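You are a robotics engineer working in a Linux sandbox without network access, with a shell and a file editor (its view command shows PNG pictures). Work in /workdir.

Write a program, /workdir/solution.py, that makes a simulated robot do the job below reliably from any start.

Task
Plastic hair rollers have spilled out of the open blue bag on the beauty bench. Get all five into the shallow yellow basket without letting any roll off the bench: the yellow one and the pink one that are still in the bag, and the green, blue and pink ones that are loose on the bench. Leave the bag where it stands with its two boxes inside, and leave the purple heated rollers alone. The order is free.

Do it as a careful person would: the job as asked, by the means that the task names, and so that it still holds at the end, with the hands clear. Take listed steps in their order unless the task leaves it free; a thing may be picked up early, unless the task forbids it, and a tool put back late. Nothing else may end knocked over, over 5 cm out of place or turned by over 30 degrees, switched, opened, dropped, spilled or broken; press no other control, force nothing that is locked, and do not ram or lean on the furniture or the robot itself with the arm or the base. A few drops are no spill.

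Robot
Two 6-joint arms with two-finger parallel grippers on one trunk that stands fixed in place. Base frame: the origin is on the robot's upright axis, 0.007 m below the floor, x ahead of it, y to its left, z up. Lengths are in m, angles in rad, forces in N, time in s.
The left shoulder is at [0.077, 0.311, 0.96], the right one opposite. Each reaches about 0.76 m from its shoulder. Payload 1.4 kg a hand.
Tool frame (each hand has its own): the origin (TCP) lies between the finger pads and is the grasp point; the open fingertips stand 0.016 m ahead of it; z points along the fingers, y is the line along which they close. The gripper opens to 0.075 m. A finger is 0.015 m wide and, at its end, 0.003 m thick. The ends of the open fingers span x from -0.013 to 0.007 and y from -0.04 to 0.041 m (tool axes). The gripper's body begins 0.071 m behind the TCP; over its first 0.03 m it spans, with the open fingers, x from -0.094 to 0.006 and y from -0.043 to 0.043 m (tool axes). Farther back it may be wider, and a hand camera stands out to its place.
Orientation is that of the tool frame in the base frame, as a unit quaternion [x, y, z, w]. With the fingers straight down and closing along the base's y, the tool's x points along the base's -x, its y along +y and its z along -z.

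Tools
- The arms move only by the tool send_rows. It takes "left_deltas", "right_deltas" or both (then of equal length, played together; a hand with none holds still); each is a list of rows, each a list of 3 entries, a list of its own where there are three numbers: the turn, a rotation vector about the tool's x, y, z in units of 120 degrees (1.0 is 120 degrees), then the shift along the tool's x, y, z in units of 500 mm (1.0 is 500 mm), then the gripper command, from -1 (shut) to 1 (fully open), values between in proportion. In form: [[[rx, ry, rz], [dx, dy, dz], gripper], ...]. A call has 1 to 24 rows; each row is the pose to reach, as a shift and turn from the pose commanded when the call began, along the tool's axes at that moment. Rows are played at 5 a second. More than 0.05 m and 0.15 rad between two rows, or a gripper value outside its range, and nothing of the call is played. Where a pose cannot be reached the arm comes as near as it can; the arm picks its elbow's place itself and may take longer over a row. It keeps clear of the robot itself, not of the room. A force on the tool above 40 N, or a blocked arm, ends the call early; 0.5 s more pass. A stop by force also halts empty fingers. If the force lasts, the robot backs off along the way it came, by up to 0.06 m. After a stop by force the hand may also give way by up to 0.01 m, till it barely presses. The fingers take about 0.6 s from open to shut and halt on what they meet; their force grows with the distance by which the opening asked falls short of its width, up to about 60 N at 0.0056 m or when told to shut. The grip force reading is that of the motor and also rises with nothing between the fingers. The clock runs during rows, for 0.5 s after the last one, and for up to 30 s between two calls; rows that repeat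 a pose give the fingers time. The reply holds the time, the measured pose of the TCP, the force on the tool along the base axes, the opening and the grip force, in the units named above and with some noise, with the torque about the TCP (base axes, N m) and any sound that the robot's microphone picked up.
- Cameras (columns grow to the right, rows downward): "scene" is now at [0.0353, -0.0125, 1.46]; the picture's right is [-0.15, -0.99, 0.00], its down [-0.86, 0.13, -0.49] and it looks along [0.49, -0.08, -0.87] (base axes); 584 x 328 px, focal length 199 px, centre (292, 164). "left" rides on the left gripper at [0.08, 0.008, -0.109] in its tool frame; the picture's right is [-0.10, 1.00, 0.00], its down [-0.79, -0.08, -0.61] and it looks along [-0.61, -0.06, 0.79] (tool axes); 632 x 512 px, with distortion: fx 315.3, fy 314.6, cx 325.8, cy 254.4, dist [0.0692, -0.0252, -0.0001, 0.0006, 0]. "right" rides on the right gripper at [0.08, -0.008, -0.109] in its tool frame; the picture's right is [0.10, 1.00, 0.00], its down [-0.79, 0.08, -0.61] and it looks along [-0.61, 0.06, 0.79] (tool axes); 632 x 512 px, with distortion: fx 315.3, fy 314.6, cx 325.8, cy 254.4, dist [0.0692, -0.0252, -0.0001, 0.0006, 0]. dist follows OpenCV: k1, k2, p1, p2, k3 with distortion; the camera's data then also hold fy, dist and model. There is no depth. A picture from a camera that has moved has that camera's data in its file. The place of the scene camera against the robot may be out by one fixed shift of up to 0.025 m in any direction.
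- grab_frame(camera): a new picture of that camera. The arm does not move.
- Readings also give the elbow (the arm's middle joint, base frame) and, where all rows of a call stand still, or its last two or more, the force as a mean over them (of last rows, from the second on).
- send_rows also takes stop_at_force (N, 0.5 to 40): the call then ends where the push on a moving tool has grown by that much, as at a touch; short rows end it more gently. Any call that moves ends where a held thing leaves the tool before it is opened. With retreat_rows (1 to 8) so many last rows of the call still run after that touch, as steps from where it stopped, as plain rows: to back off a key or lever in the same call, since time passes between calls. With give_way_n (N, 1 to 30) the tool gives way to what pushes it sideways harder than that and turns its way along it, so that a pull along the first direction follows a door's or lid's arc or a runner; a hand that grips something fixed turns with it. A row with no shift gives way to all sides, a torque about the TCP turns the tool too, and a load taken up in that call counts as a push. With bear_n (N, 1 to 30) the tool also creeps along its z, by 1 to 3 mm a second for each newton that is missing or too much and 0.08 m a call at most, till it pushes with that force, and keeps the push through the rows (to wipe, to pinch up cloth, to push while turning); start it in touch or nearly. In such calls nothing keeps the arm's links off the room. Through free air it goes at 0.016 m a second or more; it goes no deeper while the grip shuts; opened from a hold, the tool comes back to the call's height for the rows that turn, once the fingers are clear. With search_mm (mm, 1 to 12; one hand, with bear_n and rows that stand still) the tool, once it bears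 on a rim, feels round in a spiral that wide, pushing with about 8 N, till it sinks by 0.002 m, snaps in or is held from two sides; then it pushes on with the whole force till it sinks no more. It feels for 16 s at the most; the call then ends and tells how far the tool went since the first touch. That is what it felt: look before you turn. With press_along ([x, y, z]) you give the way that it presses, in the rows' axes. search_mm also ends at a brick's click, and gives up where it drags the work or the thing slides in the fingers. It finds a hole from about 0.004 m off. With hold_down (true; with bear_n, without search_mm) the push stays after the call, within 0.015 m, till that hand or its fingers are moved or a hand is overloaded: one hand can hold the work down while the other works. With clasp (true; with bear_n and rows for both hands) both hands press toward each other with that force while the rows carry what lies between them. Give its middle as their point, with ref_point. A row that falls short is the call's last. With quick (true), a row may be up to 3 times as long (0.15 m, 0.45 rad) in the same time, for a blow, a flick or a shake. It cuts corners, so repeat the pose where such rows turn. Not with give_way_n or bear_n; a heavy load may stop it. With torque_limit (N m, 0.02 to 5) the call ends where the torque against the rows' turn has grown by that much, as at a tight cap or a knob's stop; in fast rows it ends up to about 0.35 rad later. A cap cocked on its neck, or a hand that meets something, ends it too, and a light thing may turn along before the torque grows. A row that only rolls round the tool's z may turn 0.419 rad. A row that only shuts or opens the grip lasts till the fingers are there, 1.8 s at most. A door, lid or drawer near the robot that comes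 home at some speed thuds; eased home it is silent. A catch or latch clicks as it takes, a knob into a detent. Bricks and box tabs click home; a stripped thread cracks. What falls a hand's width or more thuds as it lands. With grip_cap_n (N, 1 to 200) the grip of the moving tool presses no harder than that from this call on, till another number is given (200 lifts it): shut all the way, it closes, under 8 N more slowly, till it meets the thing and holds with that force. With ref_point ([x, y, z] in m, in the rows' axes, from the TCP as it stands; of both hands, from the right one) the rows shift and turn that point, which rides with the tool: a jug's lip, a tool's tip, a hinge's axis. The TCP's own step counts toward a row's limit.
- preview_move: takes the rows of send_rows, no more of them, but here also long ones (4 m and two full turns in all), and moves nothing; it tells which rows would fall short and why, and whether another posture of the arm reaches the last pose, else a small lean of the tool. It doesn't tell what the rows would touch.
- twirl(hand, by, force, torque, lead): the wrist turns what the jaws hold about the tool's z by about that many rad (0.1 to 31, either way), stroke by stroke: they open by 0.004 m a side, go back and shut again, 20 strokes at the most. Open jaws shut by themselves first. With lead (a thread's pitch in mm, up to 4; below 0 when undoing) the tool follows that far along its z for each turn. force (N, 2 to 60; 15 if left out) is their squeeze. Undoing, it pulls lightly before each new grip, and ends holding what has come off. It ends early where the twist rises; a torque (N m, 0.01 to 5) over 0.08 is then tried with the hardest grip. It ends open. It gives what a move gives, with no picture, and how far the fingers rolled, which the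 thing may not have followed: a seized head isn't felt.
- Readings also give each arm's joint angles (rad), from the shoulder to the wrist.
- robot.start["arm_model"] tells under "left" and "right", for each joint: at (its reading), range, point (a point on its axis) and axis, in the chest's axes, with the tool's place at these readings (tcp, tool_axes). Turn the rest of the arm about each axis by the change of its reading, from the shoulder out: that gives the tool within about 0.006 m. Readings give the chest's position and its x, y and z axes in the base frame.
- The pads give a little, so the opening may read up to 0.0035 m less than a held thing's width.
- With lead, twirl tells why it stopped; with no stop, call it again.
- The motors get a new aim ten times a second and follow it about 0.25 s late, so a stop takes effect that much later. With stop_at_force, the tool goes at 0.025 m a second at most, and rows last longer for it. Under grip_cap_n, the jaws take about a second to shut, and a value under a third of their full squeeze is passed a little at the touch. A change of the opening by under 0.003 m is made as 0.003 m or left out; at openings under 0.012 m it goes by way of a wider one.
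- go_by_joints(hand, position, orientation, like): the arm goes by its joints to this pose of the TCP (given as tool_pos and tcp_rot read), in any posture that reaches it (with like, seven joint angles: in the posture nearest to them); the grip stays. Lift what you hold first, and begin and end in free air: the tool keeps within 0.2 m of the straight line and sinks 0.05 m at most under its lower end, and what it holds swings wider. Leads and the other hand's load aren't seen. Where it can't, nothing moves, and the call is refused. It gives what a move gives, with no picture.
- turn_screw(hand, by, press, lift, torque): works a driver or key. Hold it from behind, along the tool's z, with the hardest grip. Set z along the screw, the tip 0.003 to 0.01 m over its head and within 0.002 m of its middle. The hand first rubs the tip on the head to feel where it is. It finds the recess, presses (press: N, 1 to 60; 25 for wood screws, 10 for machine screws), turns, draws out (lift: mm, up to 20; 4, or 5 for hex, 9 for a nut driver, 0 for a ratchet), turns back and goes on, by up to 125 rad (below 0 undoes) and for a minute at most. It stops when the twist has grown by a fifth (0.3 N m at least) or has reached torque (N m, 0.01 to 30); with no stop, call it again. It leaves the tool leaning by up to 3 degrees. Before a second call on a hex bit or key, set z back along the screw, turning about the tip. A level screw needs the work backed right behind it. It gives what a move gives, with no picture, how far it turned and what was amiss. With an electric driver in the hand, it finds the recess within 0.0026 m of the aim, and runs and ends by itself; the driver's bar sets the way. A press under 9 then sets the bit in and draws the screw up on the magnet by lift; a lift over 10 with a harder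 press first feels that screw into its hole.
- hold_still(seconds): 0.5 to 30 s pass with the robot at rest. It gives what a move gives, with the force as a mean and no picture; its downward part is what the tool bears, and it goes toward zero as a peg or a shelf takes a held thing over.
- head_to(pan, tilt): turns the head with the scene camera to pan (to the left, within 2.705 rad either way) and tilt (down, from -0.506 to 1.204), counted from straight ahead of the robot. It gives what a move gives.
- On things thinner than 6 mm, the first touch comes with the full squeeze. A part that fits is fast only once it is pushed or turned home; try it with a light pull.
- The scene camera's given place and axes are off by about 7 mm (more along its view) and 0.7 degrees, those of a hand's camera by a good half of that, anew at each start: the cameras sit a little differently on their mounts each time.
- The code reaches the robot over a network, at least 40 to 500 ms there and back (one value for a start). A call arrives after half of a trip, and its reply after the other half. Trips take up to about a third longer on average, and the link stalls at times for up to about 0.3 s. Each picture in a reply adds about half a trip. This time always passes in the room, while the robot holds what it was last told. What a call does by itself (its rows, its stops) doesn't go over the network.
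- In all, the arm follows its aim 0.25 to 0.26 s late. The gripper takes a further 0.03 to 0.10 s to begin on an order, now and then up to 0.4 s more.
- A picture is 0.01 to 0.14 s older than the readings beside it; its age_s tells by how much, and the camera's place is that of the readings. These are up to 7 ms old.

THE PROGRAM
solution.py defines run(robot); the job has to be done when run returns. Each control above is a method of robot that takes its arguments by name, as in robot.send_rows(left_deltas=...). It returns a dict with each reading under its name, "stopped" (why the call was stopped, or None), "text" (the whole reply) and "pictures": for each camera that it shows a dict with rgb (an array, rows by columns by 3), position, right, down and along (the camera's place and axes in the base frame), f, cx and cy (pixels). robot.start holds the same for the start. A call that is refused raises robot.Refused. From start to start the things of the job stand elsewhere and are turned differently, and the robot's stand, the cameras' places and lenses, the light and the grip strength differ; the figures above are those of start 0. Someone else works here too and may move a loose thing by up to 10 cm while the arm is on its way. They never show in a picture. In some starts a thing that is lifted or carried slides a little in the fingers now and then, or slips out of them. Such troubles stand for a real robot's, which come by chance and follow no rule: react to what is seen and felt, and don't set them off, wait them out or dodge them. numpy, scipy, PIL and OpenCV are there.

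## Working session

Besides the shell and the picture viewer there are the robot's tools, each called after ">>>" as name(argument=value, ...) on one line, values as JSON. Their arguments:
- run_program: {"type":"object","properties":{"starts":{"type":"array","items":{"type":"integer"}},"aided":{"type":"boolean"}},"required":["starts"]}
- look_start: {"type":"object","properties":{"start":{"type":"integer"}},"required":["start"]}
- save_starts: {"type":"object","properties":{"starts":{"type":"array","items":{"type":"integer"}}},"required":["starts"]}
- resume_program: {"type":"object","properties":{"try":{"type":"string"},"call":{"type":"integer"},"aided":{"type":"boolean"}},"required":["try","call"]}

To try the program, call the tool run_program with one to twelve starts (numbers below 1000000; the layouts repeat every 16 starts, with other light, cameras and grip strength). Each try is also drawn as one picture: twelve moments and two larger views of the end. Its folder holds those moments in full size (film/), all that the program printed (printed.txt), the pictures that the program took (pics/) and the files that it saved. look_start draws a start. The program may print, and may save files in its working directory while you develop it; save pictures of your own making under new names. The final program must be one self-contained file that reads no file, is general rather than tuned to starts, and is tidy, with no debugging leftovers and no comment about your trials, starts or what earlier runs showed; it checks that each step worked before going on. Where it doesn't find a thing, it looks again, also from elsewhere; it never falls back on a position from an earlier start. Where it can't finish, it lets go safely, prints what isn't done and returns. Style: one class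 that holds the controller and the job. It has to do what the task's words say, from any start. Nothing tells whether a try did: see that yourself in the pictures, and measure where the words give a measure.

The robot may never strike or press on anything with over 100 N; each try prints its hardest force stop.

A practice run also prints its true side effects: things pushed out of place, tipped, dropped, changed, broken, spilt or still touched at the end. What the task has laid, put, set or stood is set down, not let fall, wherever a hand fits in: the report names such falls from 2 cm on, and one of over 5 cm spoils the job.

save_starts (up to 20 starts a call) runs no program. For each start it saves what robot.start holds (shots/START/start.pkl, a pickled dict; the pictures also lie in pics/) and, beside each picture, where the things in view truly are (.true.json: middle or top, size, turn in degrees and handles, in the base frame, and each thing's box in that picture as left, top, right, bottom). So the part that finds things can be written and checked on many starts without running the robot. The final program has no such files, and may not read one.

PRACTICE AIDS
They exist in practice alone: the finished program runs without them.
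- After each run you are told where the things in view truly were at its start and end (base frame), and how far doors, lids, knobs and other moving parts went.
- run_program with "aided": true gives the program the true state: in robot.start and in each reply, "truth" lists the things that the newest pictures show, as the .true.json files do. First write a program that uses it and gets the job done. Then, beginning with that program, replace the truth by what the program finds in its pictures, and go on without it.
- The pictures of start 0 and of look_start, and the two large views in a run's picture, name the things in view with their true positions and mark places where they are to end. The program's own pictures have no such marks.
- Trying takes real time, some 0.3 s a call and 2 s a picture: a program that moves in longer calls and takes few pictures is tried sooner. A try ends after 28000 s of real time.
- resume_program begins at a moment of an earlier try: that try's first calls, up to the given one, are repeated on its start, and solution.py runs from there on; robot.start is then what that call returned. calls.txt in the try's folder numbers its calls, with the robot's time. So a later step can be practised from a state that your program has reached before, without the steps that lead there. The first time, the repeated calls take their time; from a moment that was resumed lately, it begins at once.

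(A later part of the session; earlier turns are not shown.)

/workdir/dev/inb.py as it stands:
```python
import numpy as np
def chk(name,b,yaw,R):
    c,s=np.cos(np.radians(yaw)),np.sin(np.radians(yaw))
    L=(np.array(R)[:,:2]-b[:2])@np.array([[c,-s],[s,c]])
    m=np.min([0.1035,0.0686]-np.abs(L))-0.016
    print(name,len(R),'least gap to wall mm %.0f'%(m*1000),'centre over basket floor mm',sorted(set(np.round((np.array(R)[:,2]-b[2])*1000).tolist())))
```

>>> run_program(starts=[730464,79553,585986,494707,215860,814037,375734,77911,608840,763049,411706,807979])

```text
start 730464: the program ran to its end; ended at 159 s after 92 calls; force stops 0; side effects: none; picture: runs/026_start730464/film.png
truly, at the start (base frame, m): hair roller middle [0.572, 0.121, 0.815], turned 50.0 degrees; peg basket top [0.577, -0.03, 0.788], turned -178.0 degrees; hair roller middle [0.737, 0.103, 0.815], turned 101.0 degrees; hair roller middle [0.63, 0.301, 0.815], turned -119.0 degrees; hair roller middle [0.583, -0.195, 0.883], turned 92.0 degrees; hair roller middle [0.587, -0.388, 0.899], turned 85.0 degrees; used foundation brush middle [0.513, 0.426, 0.796], turned 92.0 degrees; used foundation brush middle [0.558, 0.428, 0.796], turned 92.0 degrees; prayer beads box middle [0.575, -0.214, 0.823], turned 93.0 degrees; peg basket middle [0.577, -0.03, 0.81], turned -178.0 degrees; baby bag middle [0.588, -0.29, 0.886], turned 92.0 degrees; practice pad middle [0.502, 0.747, 0.788], turned -88.0 degrees
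truly, at the end (base frame, m): hair roller middle [0.533, 0.004, 0.819], turned 7.0 degrees; peg basket top [0.577, -0.03, 0.788], turned -178.0 degrees; hair roller middle [0.632, -0.001, 0.819], turned 59.0 degrees; hair roller middle [0.504, -0.057, 0.819], turned -110.0 degrees; hair roller middle [0.592, -0.053, 0.819], turned 151.0 degrees; hair roller middle [0.55, -0.057, 0.819], turned 56.0 degrees; used foundation brush middle [0.513, 0.426, 0.796], turned 92.0 degrees
truly, parts that move: ultrasonic cleaner start key slides from 0 (shut) to 3 (open) mm: -0 at the start, -0 to -0 on the way, -0 at the end; beauty bench second drawer slides from 0 (shut) to 311 (open) mm: 0 at the start, 0 to 0 on the way, 0 at the end; nail lamp 60 second key slides from 0 (shut) to 3 (open) mm: -0 at the start, -0 to -0 on the way, -0 at the end; ultrasonic cleaner lid turns from 0 (shut) to 105 (open) degrees: -0 at the start, -0 to -0 on the way, -0 at the end; nail lamp 30 second key slides from 0 (shut) to 3 (open) mm: -0 at the start, -0 to -0 on the way, -0 at the end; beauty bench third drawer slides from 0 (shut) to 311 (open) mm: 0 at the start, 0 to 0 on the way, 0 at the end; wax warmer dial turns from 0 (shut) to 160 (open) degrees: 0 at the start, 0 to 0 on the way, 0 at the end; brush washer key slides from 0 (shut) to 3 (open) mm: -0 at the start, -0 to -0 on the way, -0 at the end
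All five rollers are in the basket.

start 79553: the program ran to its end; ended at 183 s after 95 calls; force stops 0; side effects: none; picture: runs/026_start79553/film.png
truly, at the start (base frame, m): hair roller middle [0.41, 0.346, 0.804], turned 78.0 degrees; peg basket top [0.469, 0.14, 0.777], turned 16.0 degrees; hair roller middle [0.539, 0.301, 0.804], turned -84.0 degrees; hair roller middle [0.441, 0.403, 0.804], turned -171.0 degrees; hair roller middle [0.502, -0.047, 0.872], turned 94.0 degrees; hair roller middle [0.51, -0.239, 0.888], turned 87.0 degrees; prayer beads box middle [0.494, -0.065, 0.812], turned 94.0 degrees; baby bag middle [0.509, -0.141, 0.875], turned 94.0 degrees; peg basket middle [0.469, 0.14, 0.799], turned 16.0 degrees; laundry soap box middle [0.503, -0.19, 0.821], turned 87.0 degrees; used foundation brush middle [0.416, 0.573, 0.786], turned 94.0 degrees; gel nail on its stand middle [0.643, 0.198, 0.791], turned 94.0 degrees; dish of henna paste middle [0.654, 0.339, 0.784], turned 94.0 degrees; gel nail on its stand middle [0.646, 0.143, 0.791], turned 94.0 degrees; used foundation brush middle [0.461, 0.576, 0.786], turned 94.0 degrees; paisley henna block middle [0.648, 0.424, 0.8], turned 94.0 degrees
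truly, at the end (base frame, m): hair roller middle [0.473, 0.117, 0.808], turned 20.0 degrees; peg basket top [0.469, 0.14, 0.777], turned 16.0 degrees; hair roller middle [0.501, 0.187, 0.808], turned -143.0 degrees; hair roller middle [0.528, 0.143, 0.808], turned 170.0 degrees; hair roller middle [0.402, 0.11, 0.808], turned 148.0 degrees; hair roller middle [0.44, 0.143, 0.808], turned 103.0 degrees; used foundation brush middle [0.416, 0.573, 0.786], turned 94.0 degrees; used foundation brush middle [0.461, 0.576, 0.786], turned 94.0 degrees
truly, parts that move: beauty bench second drawer slides from 0 (shut) to 311 (open) mm: 0 at the start, 0 to 0 on the way, 0 at the end; ultrasonic cleaner start key slides from 0 (shut) to 3 (open) mm: -0 at the start, -0 to -0 on the way, -0 at the end; nail lamp 60 second key slides from 0 (shut) to 3 (open) mm: -0 at the start, -0 to -0 on the way, -0 at the end; ultrasonic cleaner lid turns from 0 (shut) to 105 (open) degrees: -0 at the start, -0 to -0 on the way, -0 at the end; nail lamp 30 second key slides from 0 (shut) to 3 (open) mm: -0 at the start, -0 to -0 on the way, -0 at the end; beauty bench third drawer slides from 0 (shut) to 311 (open) mm: 0 at the start, 0 to 0 on the way, 0 at the end; wax warmer dial turns from 0 (shut) to 160 (open) degrees: 0 at the start, 0 to 0 on the way, 0 at the end; brush washer key slides from 0 (shut) to 3 (open) mm: -0 at the start, -0 to -0 on the way, -0 at the end
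All five rollers are in the basket.

start 585986: the program ran to its end; ended at 167 s after 95 calls; force stops 0; side effects: none; picture: runs/026_start585986/film.png
truly, at the start (base frame, m): hair roller middle [0.442, 0.347, 0.809], turned 46.0 degrees; peg basket top [0.517, 0.073, 0.782], turned 2.0 degrees; hair roller middle [0.535, 0.205, 0.809], turned -90.0 degrees; hair roller middle [0.607, 0.416, 0.809], turned 114.0 degrees; hair roller middle [0.517, -0.07, 0.877], turned 91.0 degrees; hair roller middle [0.515, -0.262, 0.893], turned 83.0 degrees; prayer beads box middle [0.508, -0.088, 0.817], turned 91.0 degrees; baby bag middle [0.519, -0.165, 0.88], turned 90.0 degrees; laundry soap box middle [0.51, -0.213, 0.826], turned 83.0 degrees; peg basket middle [0.517, 0.073, 0.804], turned 2.0 degrees; used foundation brush middle [0.467, 0.554, 0.791], turned 90.0 degrees; used foundation brush middle [0.512, 0.554, 0.791], turned 90.0 degrees; gel nail on its stand middle [0.672, 0.166, 0.796], turned 90.0 degrees
truly, at the end (base frame, m): hair roller middle [0.519, 0.048, 0.813], turned -20.0 degrees; peg basket top [0.517, 0.073, 0.782], turned 2.0 degrees; hair roller middle [0.563, 0.05, 0.813], turned -126.0 degrees; hair roller middle [0.545, 0.11, 0.813], turned 36.0 degrees; hair roller middle [0.445, 0.06, 0.813], turned 121.0 degrees; hair roller middle [0.485, 0.085, 0.813], turned 98.0 degrees; used foundation brush middle [0.467, 0.554, 0.791], turned 90.0 degrees; used foundation brush middle [0.512, 0.554, 0.791], turned 90.0 degrees
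truly, parts that move: ultrasonic cleaner start key slides from 0 (shut) to 3 (open) mm: -0 at the start, -0 to -0 on the way, -0 at the end; beauty bench second drawer slides from 0 (shut) to 311 (open) mm: 0 at the start, 0 to 0 on the way, 0 at the end; nail lamp 60 second key slides from 0 (shut) to 3 (open) mm: -0 at the start, -0 to -0 on the way, -0 at the end; beauty bench third drawer slides from 0 (shut) to 311 (open) mm: 0 at the start, 0 to 0 on the way, 0 at the end; wax warmer dial turns from 0 (shut) to 160 (open) degrees: 0 at the start, 0 to 0 on the way, 0 at the end; ultrasonic cleaner lid turns from 0 (shut) to 105 (open) degrees: -0 at the start, -0 to -0 on the way, -0 at the end; nail lamp tray slides from 0 (shut) to 110 (open) mm: 0 at the start, 0 to 0 on the way, 0 at the end; brush washer key slides from 0 (shut) to 3 (open) mm: -0 at the start, -0 to -0 on the way, -0 at the end
All five rollers are in the basket.

start 494707: the program ran to its end; ended at 181 s after 92 calls; force stops 0; side effects: none; picture: runs/026_start494707/film.png
truly, at the start (base frame, m): hair roller middle [0.482, 0.176, 0.815], turned 129.0 degrees; peg basket top [0.534, 0.002, 0.788], turned -93.0 degrees; hair roller middle [0.574, 0.188, 0.815], turned 94.0 degrees; hair roller middle [0.642, 0.313, 0.815], turned -119.0 degrees; hair roller middle [0.597, -0.175, 0.883], turned 92.0 degrees; peg basket middle [0.534, 0.002, 0.81], turned -93.0 degrees; used foundation brush middle [0.535, 0.447, 0.796], turned 92.0 degrees; prayer beads box middle [0.589, -0.193, 0.823], turned 92.0 degrees; used foundation brush middle [0.58, 0.448, 0.796], turned 92.0 degrees; baby bag middle [0.6, -0.27, 0.886], turned 92.0 degrees; laundry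 soap box middle [0.593, -0.318, 0.831], turned 84.0 degrees
truly, at the end (base frame, m): hair roller middle [0.505, -0.026, 0.819], turned 128.0 degrees; peg basket top [0.534, 0.002, 0.788], turned -93.0 degrees; hair roller middle [0.513, 0.06, 0.819], turned 65.0 degrees; hair roller middle [0.562, 0.059, 0.819], turned -145.0 degrees; hair roller middle [0.571, -0.015, 0.819], turned 125.0 degrees; hair roller middle [0.542, -0.056, 0.819], turned 127.0 degrees; used foundation brush middle [0.535, 0.447, 0.796], turned 92.0 degrees
truly, parts that move: ultrasonic cleaner start key slides from 0 (shut) to 3 (open) mm: -0 at the start, -0 to -0 on the way, -0 at the end; beauty bench second drawer slides from 0 (shut) to 311 (open) mm: 0 at the start, 0 to 0 on the way, 0 at the end; nail lamp 60 second key slides from 0 (shut) to 3 (open) mm: -0 at the start, -0 to -0 on the way, -0 at the end; beauty bench third drawer slides from 0 (shut) to 311 (open) mm: 0 at the start, 0 to 0 on the way, 0 at the end; wax warmer dial turns from 0 (shut) to 160 (open) degrees: 0 at the start, 0 to 0 on the way, 0 at the end; ultrasonic cleaner lid turns from 0 (shut) to 105 (open) degrees: -0 at the start, -0 to -0 on the way, -0 at the end; nail lamp 30 second key slides from 0 (shut) to 3 (open) mm: -0 at the start, -0 to -0 on the way, -0 at the end; beauty bench first drawer slides from 0 (shut) to 311 (open) mm: 0 at the start, 0 to 0 on the way, 0 at the end
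All five rollers are in the basket.

start 215860: the program ran to its end; ended at 186 s after 92 calls; force stops 0; side effects: none; picture: runs/026_start215860/film.png
truly, at the start (base frame, m): hair roller middle [0.416, 0.202, 0.808], turned -17.0 degrees; peg basket top [0.483, 0.09, 0.781], turned -173.0 degrees; hair roller middle [0.564, 0.287, 0.808], turned 94.0 degrees; hair roller middle [0.502, -0.074, 0.876], turned 97.0 degrees; hair roller middle [0.521, -0.266, 0.892], turned 90.0 degrees; laundry soap box middle [0.511, -0.217, 0.825], turned 90.0 degrees; baby bag middle [0.514, -0.169, 0.879], turned 97.0 degrees; prayer beads box middle [0.495, -0.093, 0.816], turned 97.0 degrees; peg basket middle [0.483, 0.09, 0.803], turned -173.0 degrees; tarnished bangle middle [0.701, -0.348, 0.788], turned 97.0 degrees; beauty bench third drawer middle [0.606, -0.432, 0.668], slid to 0.0 (shut 0.0, open 0.311); ultrasonic cleaner start key middle [0.743, -0.184, 0.822], slid to -0.0 (shut 0.0, open 0.003); gel nail on its stand middle [0.63, 0.177, 0.795], turned 97.0 degrees; gel nail on its stand middle [0.636, 0.123, 0.795], turned 97.0 degrees; wax warmer dial middle [0.799, -0.415, 0.816], turned to 0.0 degrees (shut 0.0, open 160.0); gel nail on its stand middle [0.642, 0.068, 0.795], turned 97.0 degrees
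truly, at the end (base frame, m): hair roller middle [0.542, 0.084, 0.812], turned 22.0 degrees; peg basket top [0.483, 0.09, 0.781], turned -173.0 degrees; hair roller middle [0.485, 0.079, 0.812], turned 83.0 degrees; hair roller middle [0.521, 0.132, 0.812], turned -87.0 degrees; hair roller middle [0.412, 0.068, 0.812], turned 126.0 degrees; hair roller middle [0.436, 0.109, 0.812], turned 113.0 degrees; used foundation brush middle [0.384, 0.54, 0.79], turned 97.0 degrees; used foundation brush middle [0.428, 0.545, 0.79], turned 97.0 degrees; practice pad middle [0.348, 0.859, 0.781], turned -83.0 degrees
truly, parts that move: beauty bench third drawer slides from 0 (shut) to 311 (open) mm: 0 at the start, 0 to 0 on the way, 0 at the end; ultrasonic cleaner start key slides from 0 (shut) to 3 (open) mm: -0 at the start, -0 to -0 on the way, -0 at the end; wax warmer dial turns from 0 (shut) to 160 (open) degrees: 0 at the start, 0 to 0 on the way, 0 at the end; beauty bench second drawer slides from 0 (shut) to 311 (open) mm: 0 at the start, 0 to 0 on the way, 0 at the end; nail lamp 60 second key slides from 0 (shut) to 3 (open) mm: -0 at the start, -0 to -0 on the way, -0 at the end; ultrasonic cleaner lid turns from 0 (shut) to 105 (open) degrees: -0 at the start, -0 to -0 on the way, -0 at the end; nail lamp 30 second key slides from 0 (shut) to 3 (open) mm: -0 at the start, -0 to -0 on the way, -0 at the end; nail lamp tray slides from 0 (shut) to 110 (open) mm: 0 at the start, 0 to 0 on the way, 0 at the end
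All five rollers are in the basket.

start 814037: the program ran to its end; ended at 188 s after 100 calls; force stops 0; side effects: none; picture: runs/026_start814037/film.png
truly, at the start (base frame, m): hair roller middle [0.473, 0.239, 0.802], turned -176.0 degrees; peg basket top [0.477, 0.098, 0.775], turned -9.0 degrees; hair roller middle [0.592, 0.292, 0.802], turned -90.0 degrees; hair roller middle [0.477, 0.317, 0.802], turned -58.0 degrees; hair roller middle [0.478, -0.094, 0.87], turned 86.0 degrees; hair roller middle [0.46, -0.285, 0.886], turned 78.0 degrees; prayer beads box middle [0.468, -0.111, 0.81], turned 86.0 degrees; baby bag middle [0.472, -0.188, 0.873], turned 86.0 degrees; peg basket middle [0.477, 0.098, 0.797], turned -9.0 degrees; laundry soap box middle [0.459, -0.236, 0.818], turned 78.0 degrees; used foundation brush middle [0.482, 0.532, 0.783], turned 85.0 degrees; gel nail on its stand middle [0.653, 0.128, 0.788], turned 85.0 degrees; used foundation brush middle [0.527, 0.528, 0.783], turned 85.0 degrees; dish of henna paste middle [0.684, 0.266, 0.782], turned 85.0 degrees; gel nail on its stand middle [0.648, 0.073, 0.788], turned 85.0 degrees; gel nail on its stand middle [0.644, 0.018, 0.788], turned 85.0 degrees
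truly, at the end (base frame, m): hair roller middle [0.508, 0.107, 0.806], turned -159.0 degrees; peg basket top [0.477, 0.098, 0.775], turned -9.0 degrees; hair roller middle [0.549, 0.087, 0.806], turned -98.0 degrees; hair roller middle [0.46, 0.087, 0.806], turned -90.0 degrees; hair roller middle [0.402, 0.094, 0.806], turned 121.0 degrees; hair roller middle [0.427, 0.144, 0.806], turned 132.0 degrees; used foundation brush middle [0.482, 0.532, 0.783], turned 85.0 degrees; used foundation brush middle [0.527, 0.528, 0.783], turned 85.0 degrees
truly, parts that move: beauty bench second drawer slides from 0 (shut) to 311 (open) mm: 0 at the start, 0 to 0 on the way, 0 at the end; ultrasonic cleaner start key slides from 0 (shut) to 3 (open) mm: -0 at the start, -0 to -0 on the way, -0 at the end; nail lamp 60 second key slides from 0 (shut) to 3 (open) mm: -0 at the start, -0 to -0 on the way, -0 at the end; nail lamp 30 second key slides from 0 (shut) to 3 (open) mm: -0 at the start, -0 to -0 on the way, -0 at the end; beauty bench third drawer slides from 0 (shut) to 311 (open) mm: 0 at the start, 0 to 0 on the way, 0 at the end; wax warmer dial turns from 0 (shut) to 160 (open) degrees: 0 at the start, 0 to 0 on the way, 0 at the end; ultrasonic cleaner lid turns from 0 (shut) to 105 (open) degrees: -0 at the start, -0 to -0 on the way, -0 at the end; brush washer key slides from 0 (shut) to 3 (open) mm: -0 at the start, -0 to -0 on the way, -0 at the end
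All five rollers are in the basket.

start 375734: the program ran to its end; ended at 180 s after 92 calls; force stops 0; side effects: none; picture: runs/026_start375734/film.png
truly, at the start (base frame, m): hair roller middle [0.531, 0.147, 0.804], turned 9.0 degrees; peg basket top [0.546, 0.014, 0.777], turned 3.0 degrees; hair roller middle [0.546, 0.26, 0.804], turned 31.0 degrees; hair roller middle [0.45, 0.289, 0.804], turned -128.0 degrees; hair roller middle [0.544, -0.135, 0.872], turned 94.0 degrees; hair roller middle [0.555, -0.327, 0.888], turned 87.0 degrees; used foundation brush middle [0.453, 0.484, 0.786], turned 94.0 degrees; used foundation brush middle [0.497, 0.487, 0.786], turned 94.0 degrees; prayer beads box middle [0.537, -0.154, 0.812], turned 95.0 degrees; baby bag middle [0.552, -0.23, 0.875], turned 94.0 degrees; peg basket middle [0.546, 0.014, 0.799], turned 3.0 degrees; laundry soap box middle [0.547, -0.278, 0.821], turned 87.0 degrees; practice pad middle [0.431, 0.804, 0.777], turned -86.0 degrees
truly, at the end (base frame, m): hair roller middle [0.491, -0.029, 0.808], turned -44.0 degrees; peg basket top [0.546, 0.014, 0.777], turned 3.0 degrees; hair roller middle [0.475, 0.022, 0.808], turned 32.0 degrees; hair roller middle [0.531, 0.037, 0.808], turned -169.0 degrees; hair roller middle [0.609, 0.018, 0.808], turned 139.0 degrees; hair roller middle [0.56, 0.003, 0.808], turned 69.0 degrees; used foundation brush middle [0.453, 0.484, 0.786], turned 94.0 degrees; used foundation brush middle [0.497, 0.487, 0.786], turned 94.0 degrees
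truly, parts that move: beauty bench second drawer slides from 0 (shut) to 311 (open) mm: 0 at the start, 0 to 0 on the way, 0 at the end; ultrasonic cleaner start key slides from 0 (shut) to 3 (open) mm: -0 at the start, -0 to -0 on the way, -0 at the end; nail lamp 60 second key slides from 0 (shut) to 3 (open) mm: -0 at the start, -0 to -0 on the way, -0 at the end; ultrasonic cleaner lid turns from 0 (shut) to 105 (open) degrees: -0 at the start, -0 to -0 on the way, -0 at the end; nail lamp tray slides from 0 (shut) to 110 (open) mm: 0 at the start, 0 to 0 on the way, 0 at the end; nail lamp 30 second key slides from 0 (shut) to 3 (open) mm: -0 at the start, -0 to -0 on the way, -0 at the end; wax warmer dial turns from 0 (shut) to 160 (open) degrees: 0 at the start, 0 to 0 on the way, 0 at the end; beauty bench third drawer slides from 0 (shut) to 311 (open) mm: 0 at the start, 0 to 0 on the way, 0 at the end
All five rollers are in the basket.

start 77911: the program ran to its end; ended at 202 s after 96 calls; force stops 0; side effects: none; picture: runs/026_start77911/film.png
truly, at the start (base frame, m): hair roller middle [0.568, 0.262, 0.809], turned 7.0 degrees; peg basket top [0.475, 0.038, 0.782], turned 167.0 degrees; hair roller middle [0.582, 0.194, 0.809], turned 83.0 degrees; hair roller middle [0.47, 0.306, 0.809], turned -19.0 degrees; hair roller middle [0.499, -0.131, 0.877], turned 87.0 degrees; hair roller middle [0.484, -0.322, 0.893], turned 80.0 degrees; prayer beads box middle [0.489, -0.148, 0.817], turned 87.0 degrees; baby bag middle [0.494, -0.226, 0.88], turned 87.0 degrees; used foundation brush middle [0.491, 0.495, 0.791], turned 87.0 degrees; peg basket middle [0.475, 0.038, 0.804], turned 167.0 degrees; laundry soap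 box middle [0.483, -0.273, 0.826], turned 80.0 degrees; used foundation brush middle [0.536, 0.492, 0.791], turned 87.0 degrees
truly, at the end (base frame, m): hair roller middle [0.528, 0.011, 0.813], turned 16.0 degrees; peg basket top [0.475, 0.038, 0.782], turned 167.0 degrees; hair roller middle [0.403, 0.042, 0.813], turned 58.0 degrees; hair roller middle [0.496, 0.058, 0.813], turned -80.0 degrees; hair roller middle [0.442, 0.021, 0.813], turned 164.0 degrees; hair roller middle [0.444, 0.088, 0.813], turned 133.0 degrees; used foundation brush middle [0.491, 0.495, 0.791], turned 87.0 degrees; used foundation brush middle [0.536, 0.492, 0.791], turned 87.0 degrees
truly, parts that move: beauty bench second drawer slides from 0 (shut) to 311 (open) mm: 0 at the start, 0 to 0 on the way, 0 at the end; nail lamp 60 second key slides from 0 (shut) to 3 (open) mm: -0 at the start, -0 to -0 on the way, -0 at the end; ultrasonic cleaner lid turns from 0 (shut) to 105 (open) degrees: -0 at the start, -0 to -0 on the way, -0 at the end; beauty bench third drawer slides from 0 (shut) to 311 (open) mm: 0 at the start, 0 to 0 on the way, 0 at the end; wax warmer dial turns from 0 (shut) to 160 (open) degrees: 0 at the start, 0 to 0 on the way, 0 at the end; ultrasonic cleaner start key slides from 0 (shut) to 3 (open) mm: -0 at the start, -0 to -0 on the way, -0 at the end; brush washer key slides from 0 (shut) to 3 (open) mm: -0 at the start, -0 to -0 on the way, -0 at the end; beauty bench first drawer slides from 0 (shut) to 311 (open) mm: 0 at the start, 0 to 0 on the way, 0 at the end
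All five rollers are in the basket.

start 608840: the program ran to its end; ended at 197 s after 90 calls; force stops 0; side effects: none; picture: runs/026_start608840/film.png
truly, at the start (base frame, m): hair roller middle [0.458, 0.254, 0.819], turned -13.0 degrees; peg basket top [0.532, 0.036, 0.792], turned -89.0 degrees; hair roller middle [0.496, 0.186, 0.819], turned 86.0 degrees; hair roller middle [0.574, 0.196, 0.819], turned 160.0 degrees; hair roller middle [0.514, -0.141, 0.887], turned 91.0 degrees; hair roller middle [0.514, -0.333, 0.903], turned 84.0 degrees; used foundation brush middle [0.459, 0.482, 0.801], turned 91.0 degrees; prayer beads box middle [0.506, -0.159, 0.827], turned 91.0 degrees; used foundation brush middle [0.504, 0.483, 0.801], turned 91.0 degrees; baby bag middle [0.517, -0.236, 0.89], turned 91.0 degrees; laundry soap box middle [0.509, -0.284, 0.836], turned 84.0 degrees; peg basket middle [0.532, 0.036, 0.814], turned -89.0 degrees
truly, at the end (base frame, m): hair roller middle [0.571, 0.051, 0.823], turned -2.0 degrees; peg basket top [0.532, 0.036, 0.792], turned -89.0 degrees; hair roller middle [0.543, 0.092, 0.823], turned 107.0 degrees; hair roller middle [0.493, 0.077, 0.823], turned -138.0 degrees; hair roller middle [0.547, -0.023, 0.823], turned 100.0 degrees; hair roller middle [0.496, -0.009, 0.823], turned 55.0 degrees; used foundation brush middle [0.459, 0.482, 0.801], turned 91.0 degrees; used foundation brush middle [0.504, 0.483, 0.801], turned 91.0 degrees
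truly, parts that move: beauty bench second drawer slides from 0 (shut) to 311 (open) mm: 0 at the start, 0 to 0 on the way, 0 at the end; nail lamp 60 second key slides from 0 (shut) to 3 (open) mm: -0 at the start, -0 to -0 on the way, -0 at the end; nail lamp 30 second key slides from 0 (shut) to 3 (open) mm: -0 at the start, -0 to -0 on the way, -0 at the end; ultrasonic cleaner start key slides from 0 (shut) to 3 (open) mm: -0 at the start, -0 to -0 on the way, -0 at the end; beauty bench third drawer slides from 0 (shut) to 311 (open) mm: 0 at the start, 0 to 0 on the way, 0 at the end; wax warmer dial turns from 0 (shut) to 160 (open) degrees: 0 at the start, 0 to 0 on the way, 0 at the end; ultrasonic cleaner lid turns from 0 (shut) to 105 (open) degrees: -0 at the start, -0 to -0 on the way, -0 at the end; nail lamp tray slides from 0 (shut) to 110 (open) mm: 0 at the start, 0 to 0 on the way, 0 at the end
All five rollers are in the basket.

start 763049: the program ran to its end; ended at 181 s after 99 calls; force stops 0; side effects: none; picture: runs/026_start763049/film.png
truly, at the start (base frame, m): hair roller middle [0.439, 0.216, 0.81], turned -116.0 degrees; peg basket top [0.533, 0.002, 0.783], turned 173.0 degrees; hair roller middle [0.606, 0.277, 0.81], turned 124.0 degrees; hair roller middle [0.534, 0.277, 0.81], turned 126.0 degrees; hair roller middle [0.586, -0.163, 0.878], turned 95.0 degrees; used foundation brush middle [0.484, 0.454, 0.792], turned 95.0 degrees; used foundation brush middle [0.529, 0.458, 0.792], turned 95.0 degrees; peg basket middle [0.533, 0.002, 0.805], turned 173.0 degrees; prayer beads box middle [0.579, -0.182, 0.818], turned 96.0 degrees; baby bag middle [0.596, -0.257, 0.881], turned 95.0 degrees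; practice pad middle [0.456, 0.774, 0.783], turned -85.0 degrees; laundry soap box middle [0.592, -0.306, 0.827], turned 88.0 degrees
truly, at the end (base frame, m): hair roller middle [0.548, -0.012, 0.814], turned -112.0 degrees; peg basket top [0.533, 0.002, 0.783], turned 173.0 degrees; hair roller middle [0.465, 0.035, 0.814], turned 122.0 degrees; hair roller middle [0.522, 0.026, 0.814], turned 63.0 degrees; hair roller middle [0.486, -0.028, 0.814], turned -154.0 degrees; hair roller middle [0.592, -0.007, 0.814], turned 87.0 degrees; used foundation brush middle [0.484, 0.454, 0.792], turned 95.0 degrees; used foundation brush middle [0.529, 0.458, 0.792], turned 95.0 degrees
truly, parts that move: ultrasonic cleaner start key slides from 0 (shut) to 3 (open) mm: -0 at the start, -0 to -0 on the way, -0 at the end; beauty bench second drawer slides from 0 (shut) to 311 (open) mm: 0 at the start, 0 to 0 on the way, 0 at the end; nail lamp 60 second key slides from 0 (shut) to 3 (open) mm: -0 at the start, -0 to -0 on the way, -0 at the end; beauty bench third drawer slides from 0 (shut) to 311 (open) mm: 0 at the start, 0 to 0 on the way, 0 at the end; wax warmer dial turns from 0 (shut) to 160 (open) degrees: 0 at the start, 0 to 0 on the way, 0 at the end; ultrasonic cleaner lid turns from 0 (shut) to 105 (open) degrees: -0 at the start, -0 to -0 on the way, -0 at the end; nail lamp 30 second key slides from 0 (shut) to 3 (open) mm: -0 at the start, -0 to -0 on the way, -0 at the end; brush washer key slides from 0 (shut) to 3 (open) mm: -0 at the start, -0 to -0 on the way, -0 at the end
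All five rollers are in the basket.

start 411706: the program ran to its end; ended at 182 s after 89 calls; force stops 0; side effects: none; picture: runs/026_start411706/film.png
truly, at the start (base frame, m): hair roller middle [0.498, 0.138, 0.806], turned 115.0 degrees; peg basket top [0.488, -0.011, 0.779], turned 175.0 degrees; hair roller middle [0.571, 0.195, 0.806], turned -57.0 degrees; hair roller middle [0.398, 0.202, 0.806], turned 55.0 degrees; hair roller middle [0.475, -0.176, 0.874], turned 86.0 degrees; hair roller middle [0.456, -0.367, 0.89], turned 78.0 degrees; prayer beads box middle [0.465, -0.193, 0.814], turned 86.0 degrees; baby bag middle [0.468, -0.27, 0.878], turned 86.0 degrees; peg basket middle [0.488, -0.011, 0.801], turned 175.0 degrees; laundry soap box middle [0.456, -0.318, 0.823], turned 78.0 degrees; used foundation brush middle [0.479, 0.45, 0.788], turned 85.0 degrees; gel nail on its stand middle [0.649, 0.046, 0.793], turned 85.0 degrees; used foundation brush middle [0.524, 0.446, 0.788], turned 85.0 degrees; gel nail on its stand middle [0.645, -0.009, 0.793], turned 85.0 degrees; dish of henna paste middle [0.68, 0.184, 0.787], turned 85.0 degrees
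truly, at the end (base frame, m): hair roller middle [0.508, 0.023, 0.81], turned 58.0 degrees; peg basket top [0.488, -0.011, 0.779], turned 175.0 degrees; hair roller middle [0.459, -0.023, 0.81], turned -70.0 degrees; hair roller middle [0.417, 0.007, 0.81], turned 47.0 degrees; hair roller middle [0.517, -0.027, 0.81], turned 113.0 degrees; hair roller middle [0.56, -0.029, 0.81], turned 49.0 degrees; used foundation brush middle [0.479, 0.45, 0.788], turned 85.0 degrees; laundry soap box middle [0.456, -0.318, 0.823], turned 77.0 degrees; used foundation brush middle [0.524, 0.446, 0.788], turned 85.0 degrees; baby bag middle [0.468, -0.27, 0.878], turned 86.0 degrees
truly, parts that move: beauty bench second drawer slides from 0 (shut) to 311 (open) mm: 0 at the start, 0 to 0 on the way, 0 at the end; ultrasonic cleaner start key slides from 0 (shut) to 3 (open) mm: -0 at the start, -0 to -0 on the way, -0 at the end; ultrasonic cleaner lid turns from 0 (shut) to 105 (open) degrees: -0 at the start, -0 to -0 on the way, -0 at the end; nail lamp 60 second key slides from 0 (shut) to 3 (open) mm: -0 at the start, -0 to -0 on the way, -0 at the end; nail lamp 30 second key slides from 0 (shut) to 3 (open) mm: -0 at the start, -0 to -0 on the way, -0 at the end; beauty bench third drawer slides from 0 (shut) to 311 (open) mm: 0 at the start, 0 to 0 on the way, 0 at the end; wax warmer dial turns from 0 (shut) to 160 (open) degrees: 0 at the start, 0 to 0 on the way, 0 at the end; nail lamp tray slides from 0 (shut) to 110 (open) mm: 0 at the start, 0 to 0 on the way, 0 at the end
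All five rollers are in the basket.

start 807979: the program ran to its end; ended at 179 s after 94 calls; force stops 0; side effects: none; picture: runs/026_start807979/film.png
truly, at the start (base frame, m): hair roller middle [0.362, 0.276, 0.801], turned -99.0 degrees; peg basket top [0.446, 0.058, 0.774], turned -9.0 degrees; hair roller middle [0.45, 0.296, 0.801], turned -99.0 degrees; hair roller middle [0.43, 0.364, 0.801], turned -39.0 degrees; hair roller middle [0.485, -0.091, 0.869], turned 93.0 degrees; hair roller middle [0.491, -0.283, 0.885], turned 86.0 degrees; prayer beads box middle [0.478, -0.109, 0.809], turned 93.0 degrees; baby bag middle [0.491, -0.186, 0.872], turned 93.0 degrees; peg basket middle [0.446, 0.058, 0.796], turned -9.0 degrees; laundry soap box middle [0.485, -0.234, 0.817], turned 86.0 degrees; gel nail on its stand middle [0.63, 0.152, 0.787], turned 93.0 degrees; gel nail on its stand middle [0.633, 0.097, 0.787], turned 93.0 degrees; used foundation brush middle [0.41, 0.53, 0.782], turned 93.0 degrees; gel nail on its stand middle [0.636, 0.042, 0.787], turned 93.0 degrees; dish of henna paste middle [0.643, 0.292, 0.781], turned 93.0 degrees; beauty bench second drawer middle [0.539, 0.089, 0.661], slid to 0.0 (shut 0.0, open 0.311)
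truly, at the end (base frame, m): hair roller middle [0.478, 0.065, 0.805], turned -110.0 degrees; peg basket top [0.446, 0.058, 0.774], turned -9.0 degrees; hair roller middle [0.373, 0.057, 0.805], turned -122.0 degrees; hair roller middle [0.499, 0.025, 0.805], turned -112.0 degrees; hair roller middle [0.424, 0.097, 0.805], turned -162.0 degrees; hair roller middle [0.415, 0.04, 0.805], turned 92.0 degrees; used foundation brush middle [0.41, 0.53, 0.782], turned 93.0 degrees; used foundation brush middle [0.455, 0.532, 0.782], turned 93.0 degrees
truly, parts that move: beauty bench second drawer slides from 0 (shut) to 311 (open) mm: 0 at the start, 0 to 0 on the way, 0 at the end; ultrasonic cleaner start key slides from 0 (shut) to 3 (open) mm: -0 at the start, -0 to -0 on the way, -0 at the end; nail lamp 60 second key slides from 0 (shut) to 3 (open) mm: -0 at the start, -0 to -0 on the way, -0 at the end; beauty bench third drawer slides from 0 (shut) to 311 (open) mm: 0 at the start, 0 to 0 on the way, 0 at the end; wax warmer dial turns from 0 (shut) to 160 (open) degrees: 0 at the start, 0 to 0 on the way, 0 at the end; ultrasonic cleaner lid turns from 0 (shut) to 105 (open) degrees: -0 at the start, -0 to -0 on the way, -0 at the end; nail lamp 30 second key slides from 0 (shut) to 3 (open) mm: -0 at the start, -0 to -0 on the way, -0 at the end; brush washer key slides from 0 (shut) to 3 (open) mm: -0 at the start, -0 to -0 on the way, -0 at the end
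All five rollers are in the basket.
```

```bash
cd /workdir/dev; python3 - <<'E'
from inb import *
def c(n,b,y,z,R): chk(n,np.array(b),y,[r+[z] for r in R])
c(730464,[0.577,-0.03,0.788],-178,0.819,[[0.533,0.004],[0.632,-0.001],[0.504,-0.057],[0.592,-0.053],[0.55,-0.057]])
c(79553,[0.469,0.14,0.777],16,0.808,[[0.473,0.117],[0.501,0.187],[0.528,0.143],[0.402,0.11],[0.44,0.143]])
c(585986,[0.517,0.073,0.782],2,0.813,[[0.519,0.048],[0.563,0.05],[0.545,0.11],[0.445,0.06],[0.485,0.085]])
c(494707,[0.534,0.002,0.788],-93,0.819,[[0.505,-0.026],[0.513,0.06],[0.562,0.059],[0.571,-0.015],[0.542,-0.056]])
c(215860,[0.483,0.09,0.781],-173,0.812,[[0.542,0.084],[0.485,0.079],[0.521,0.132],[0.412,0.068],[0.436,0.109]])
c(814037,[0.477,0.098,0.775],-9,0.806,[[0.508,0.107],[0.549,0.087],[0.46,0.087],[0.402,0.094],[0.427,0.144]])
c(375734,[0.546,0.014,0.777],3,0.808,[[0.491,-0.029],[0.475,0.022],[0.531,0.037],[0.609,0.018],[0.56,0.003]])
c(77911,[0.475,0.038,0.782],167,0.813,[[0.528,0.011],[0.403,0.042],[0.496,0.058],[0.442,0.021],[0.444,0.088]])
c(608840,[0.532,0.036,0.792],-89,0.823,[[0.571,0.051],[0.543,0.092],[0.493,0.077],[0.547,-0.023],[0.496,-0.009]])
c(763049,[0.533,0.002,0.783],173,0.814,[[0.548,-0.012],[0.465,0.035],[0.522,0.026],[0.486,-0.028],[0.592,-0.007]])
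c(411706,[0.488,-0.011,0.779],175,0.81,[[0.508,0.023],[0.459,-0.023],[0.417,0.007],[0.517,-0.027],[0.56,-0.029]])
c(807979,[0.446,0.058,0.774],-9,0.805,[[0.478,0.065],[0.373,0.057],[0.499,0.025],[0.424,0.097],[0.415,0.04]])
E
```

```text
730464 5 least gap to wall mm 14 centre over basket floor mm [31.0]
79553 5 least gap to wall mm 15 centre over basket floor mm [31.0]
585986 5 least gap to wall mm 15 centre over basket floor mm [31.0]
494707 5 least gap to wall mm 15 centre over basket floor mm [31.0]
215860 5 least gap to wall mm 14 centre over basket floor mm [31.0]
814037 5 least gap to wall mm 14 centre over basket floor mm [31.0]
375734 5 least gap to wall mm 13 centre over basket floor mm [31.0]
77911 5 least gap to wall mm 11 centre over basket floor mm [31.0]
608840 5 least gap to wall mm 13 centre over basket floor mm [31.0]
763049 5 least gap to wall mm 16 centre over basket floor mm [31.0]
411706 5 least gap to wall mm 14 centre over basket floor mm [31.0]
807979 5 least gap to wall mm 16 centre over basket floor mm [31.0]
```

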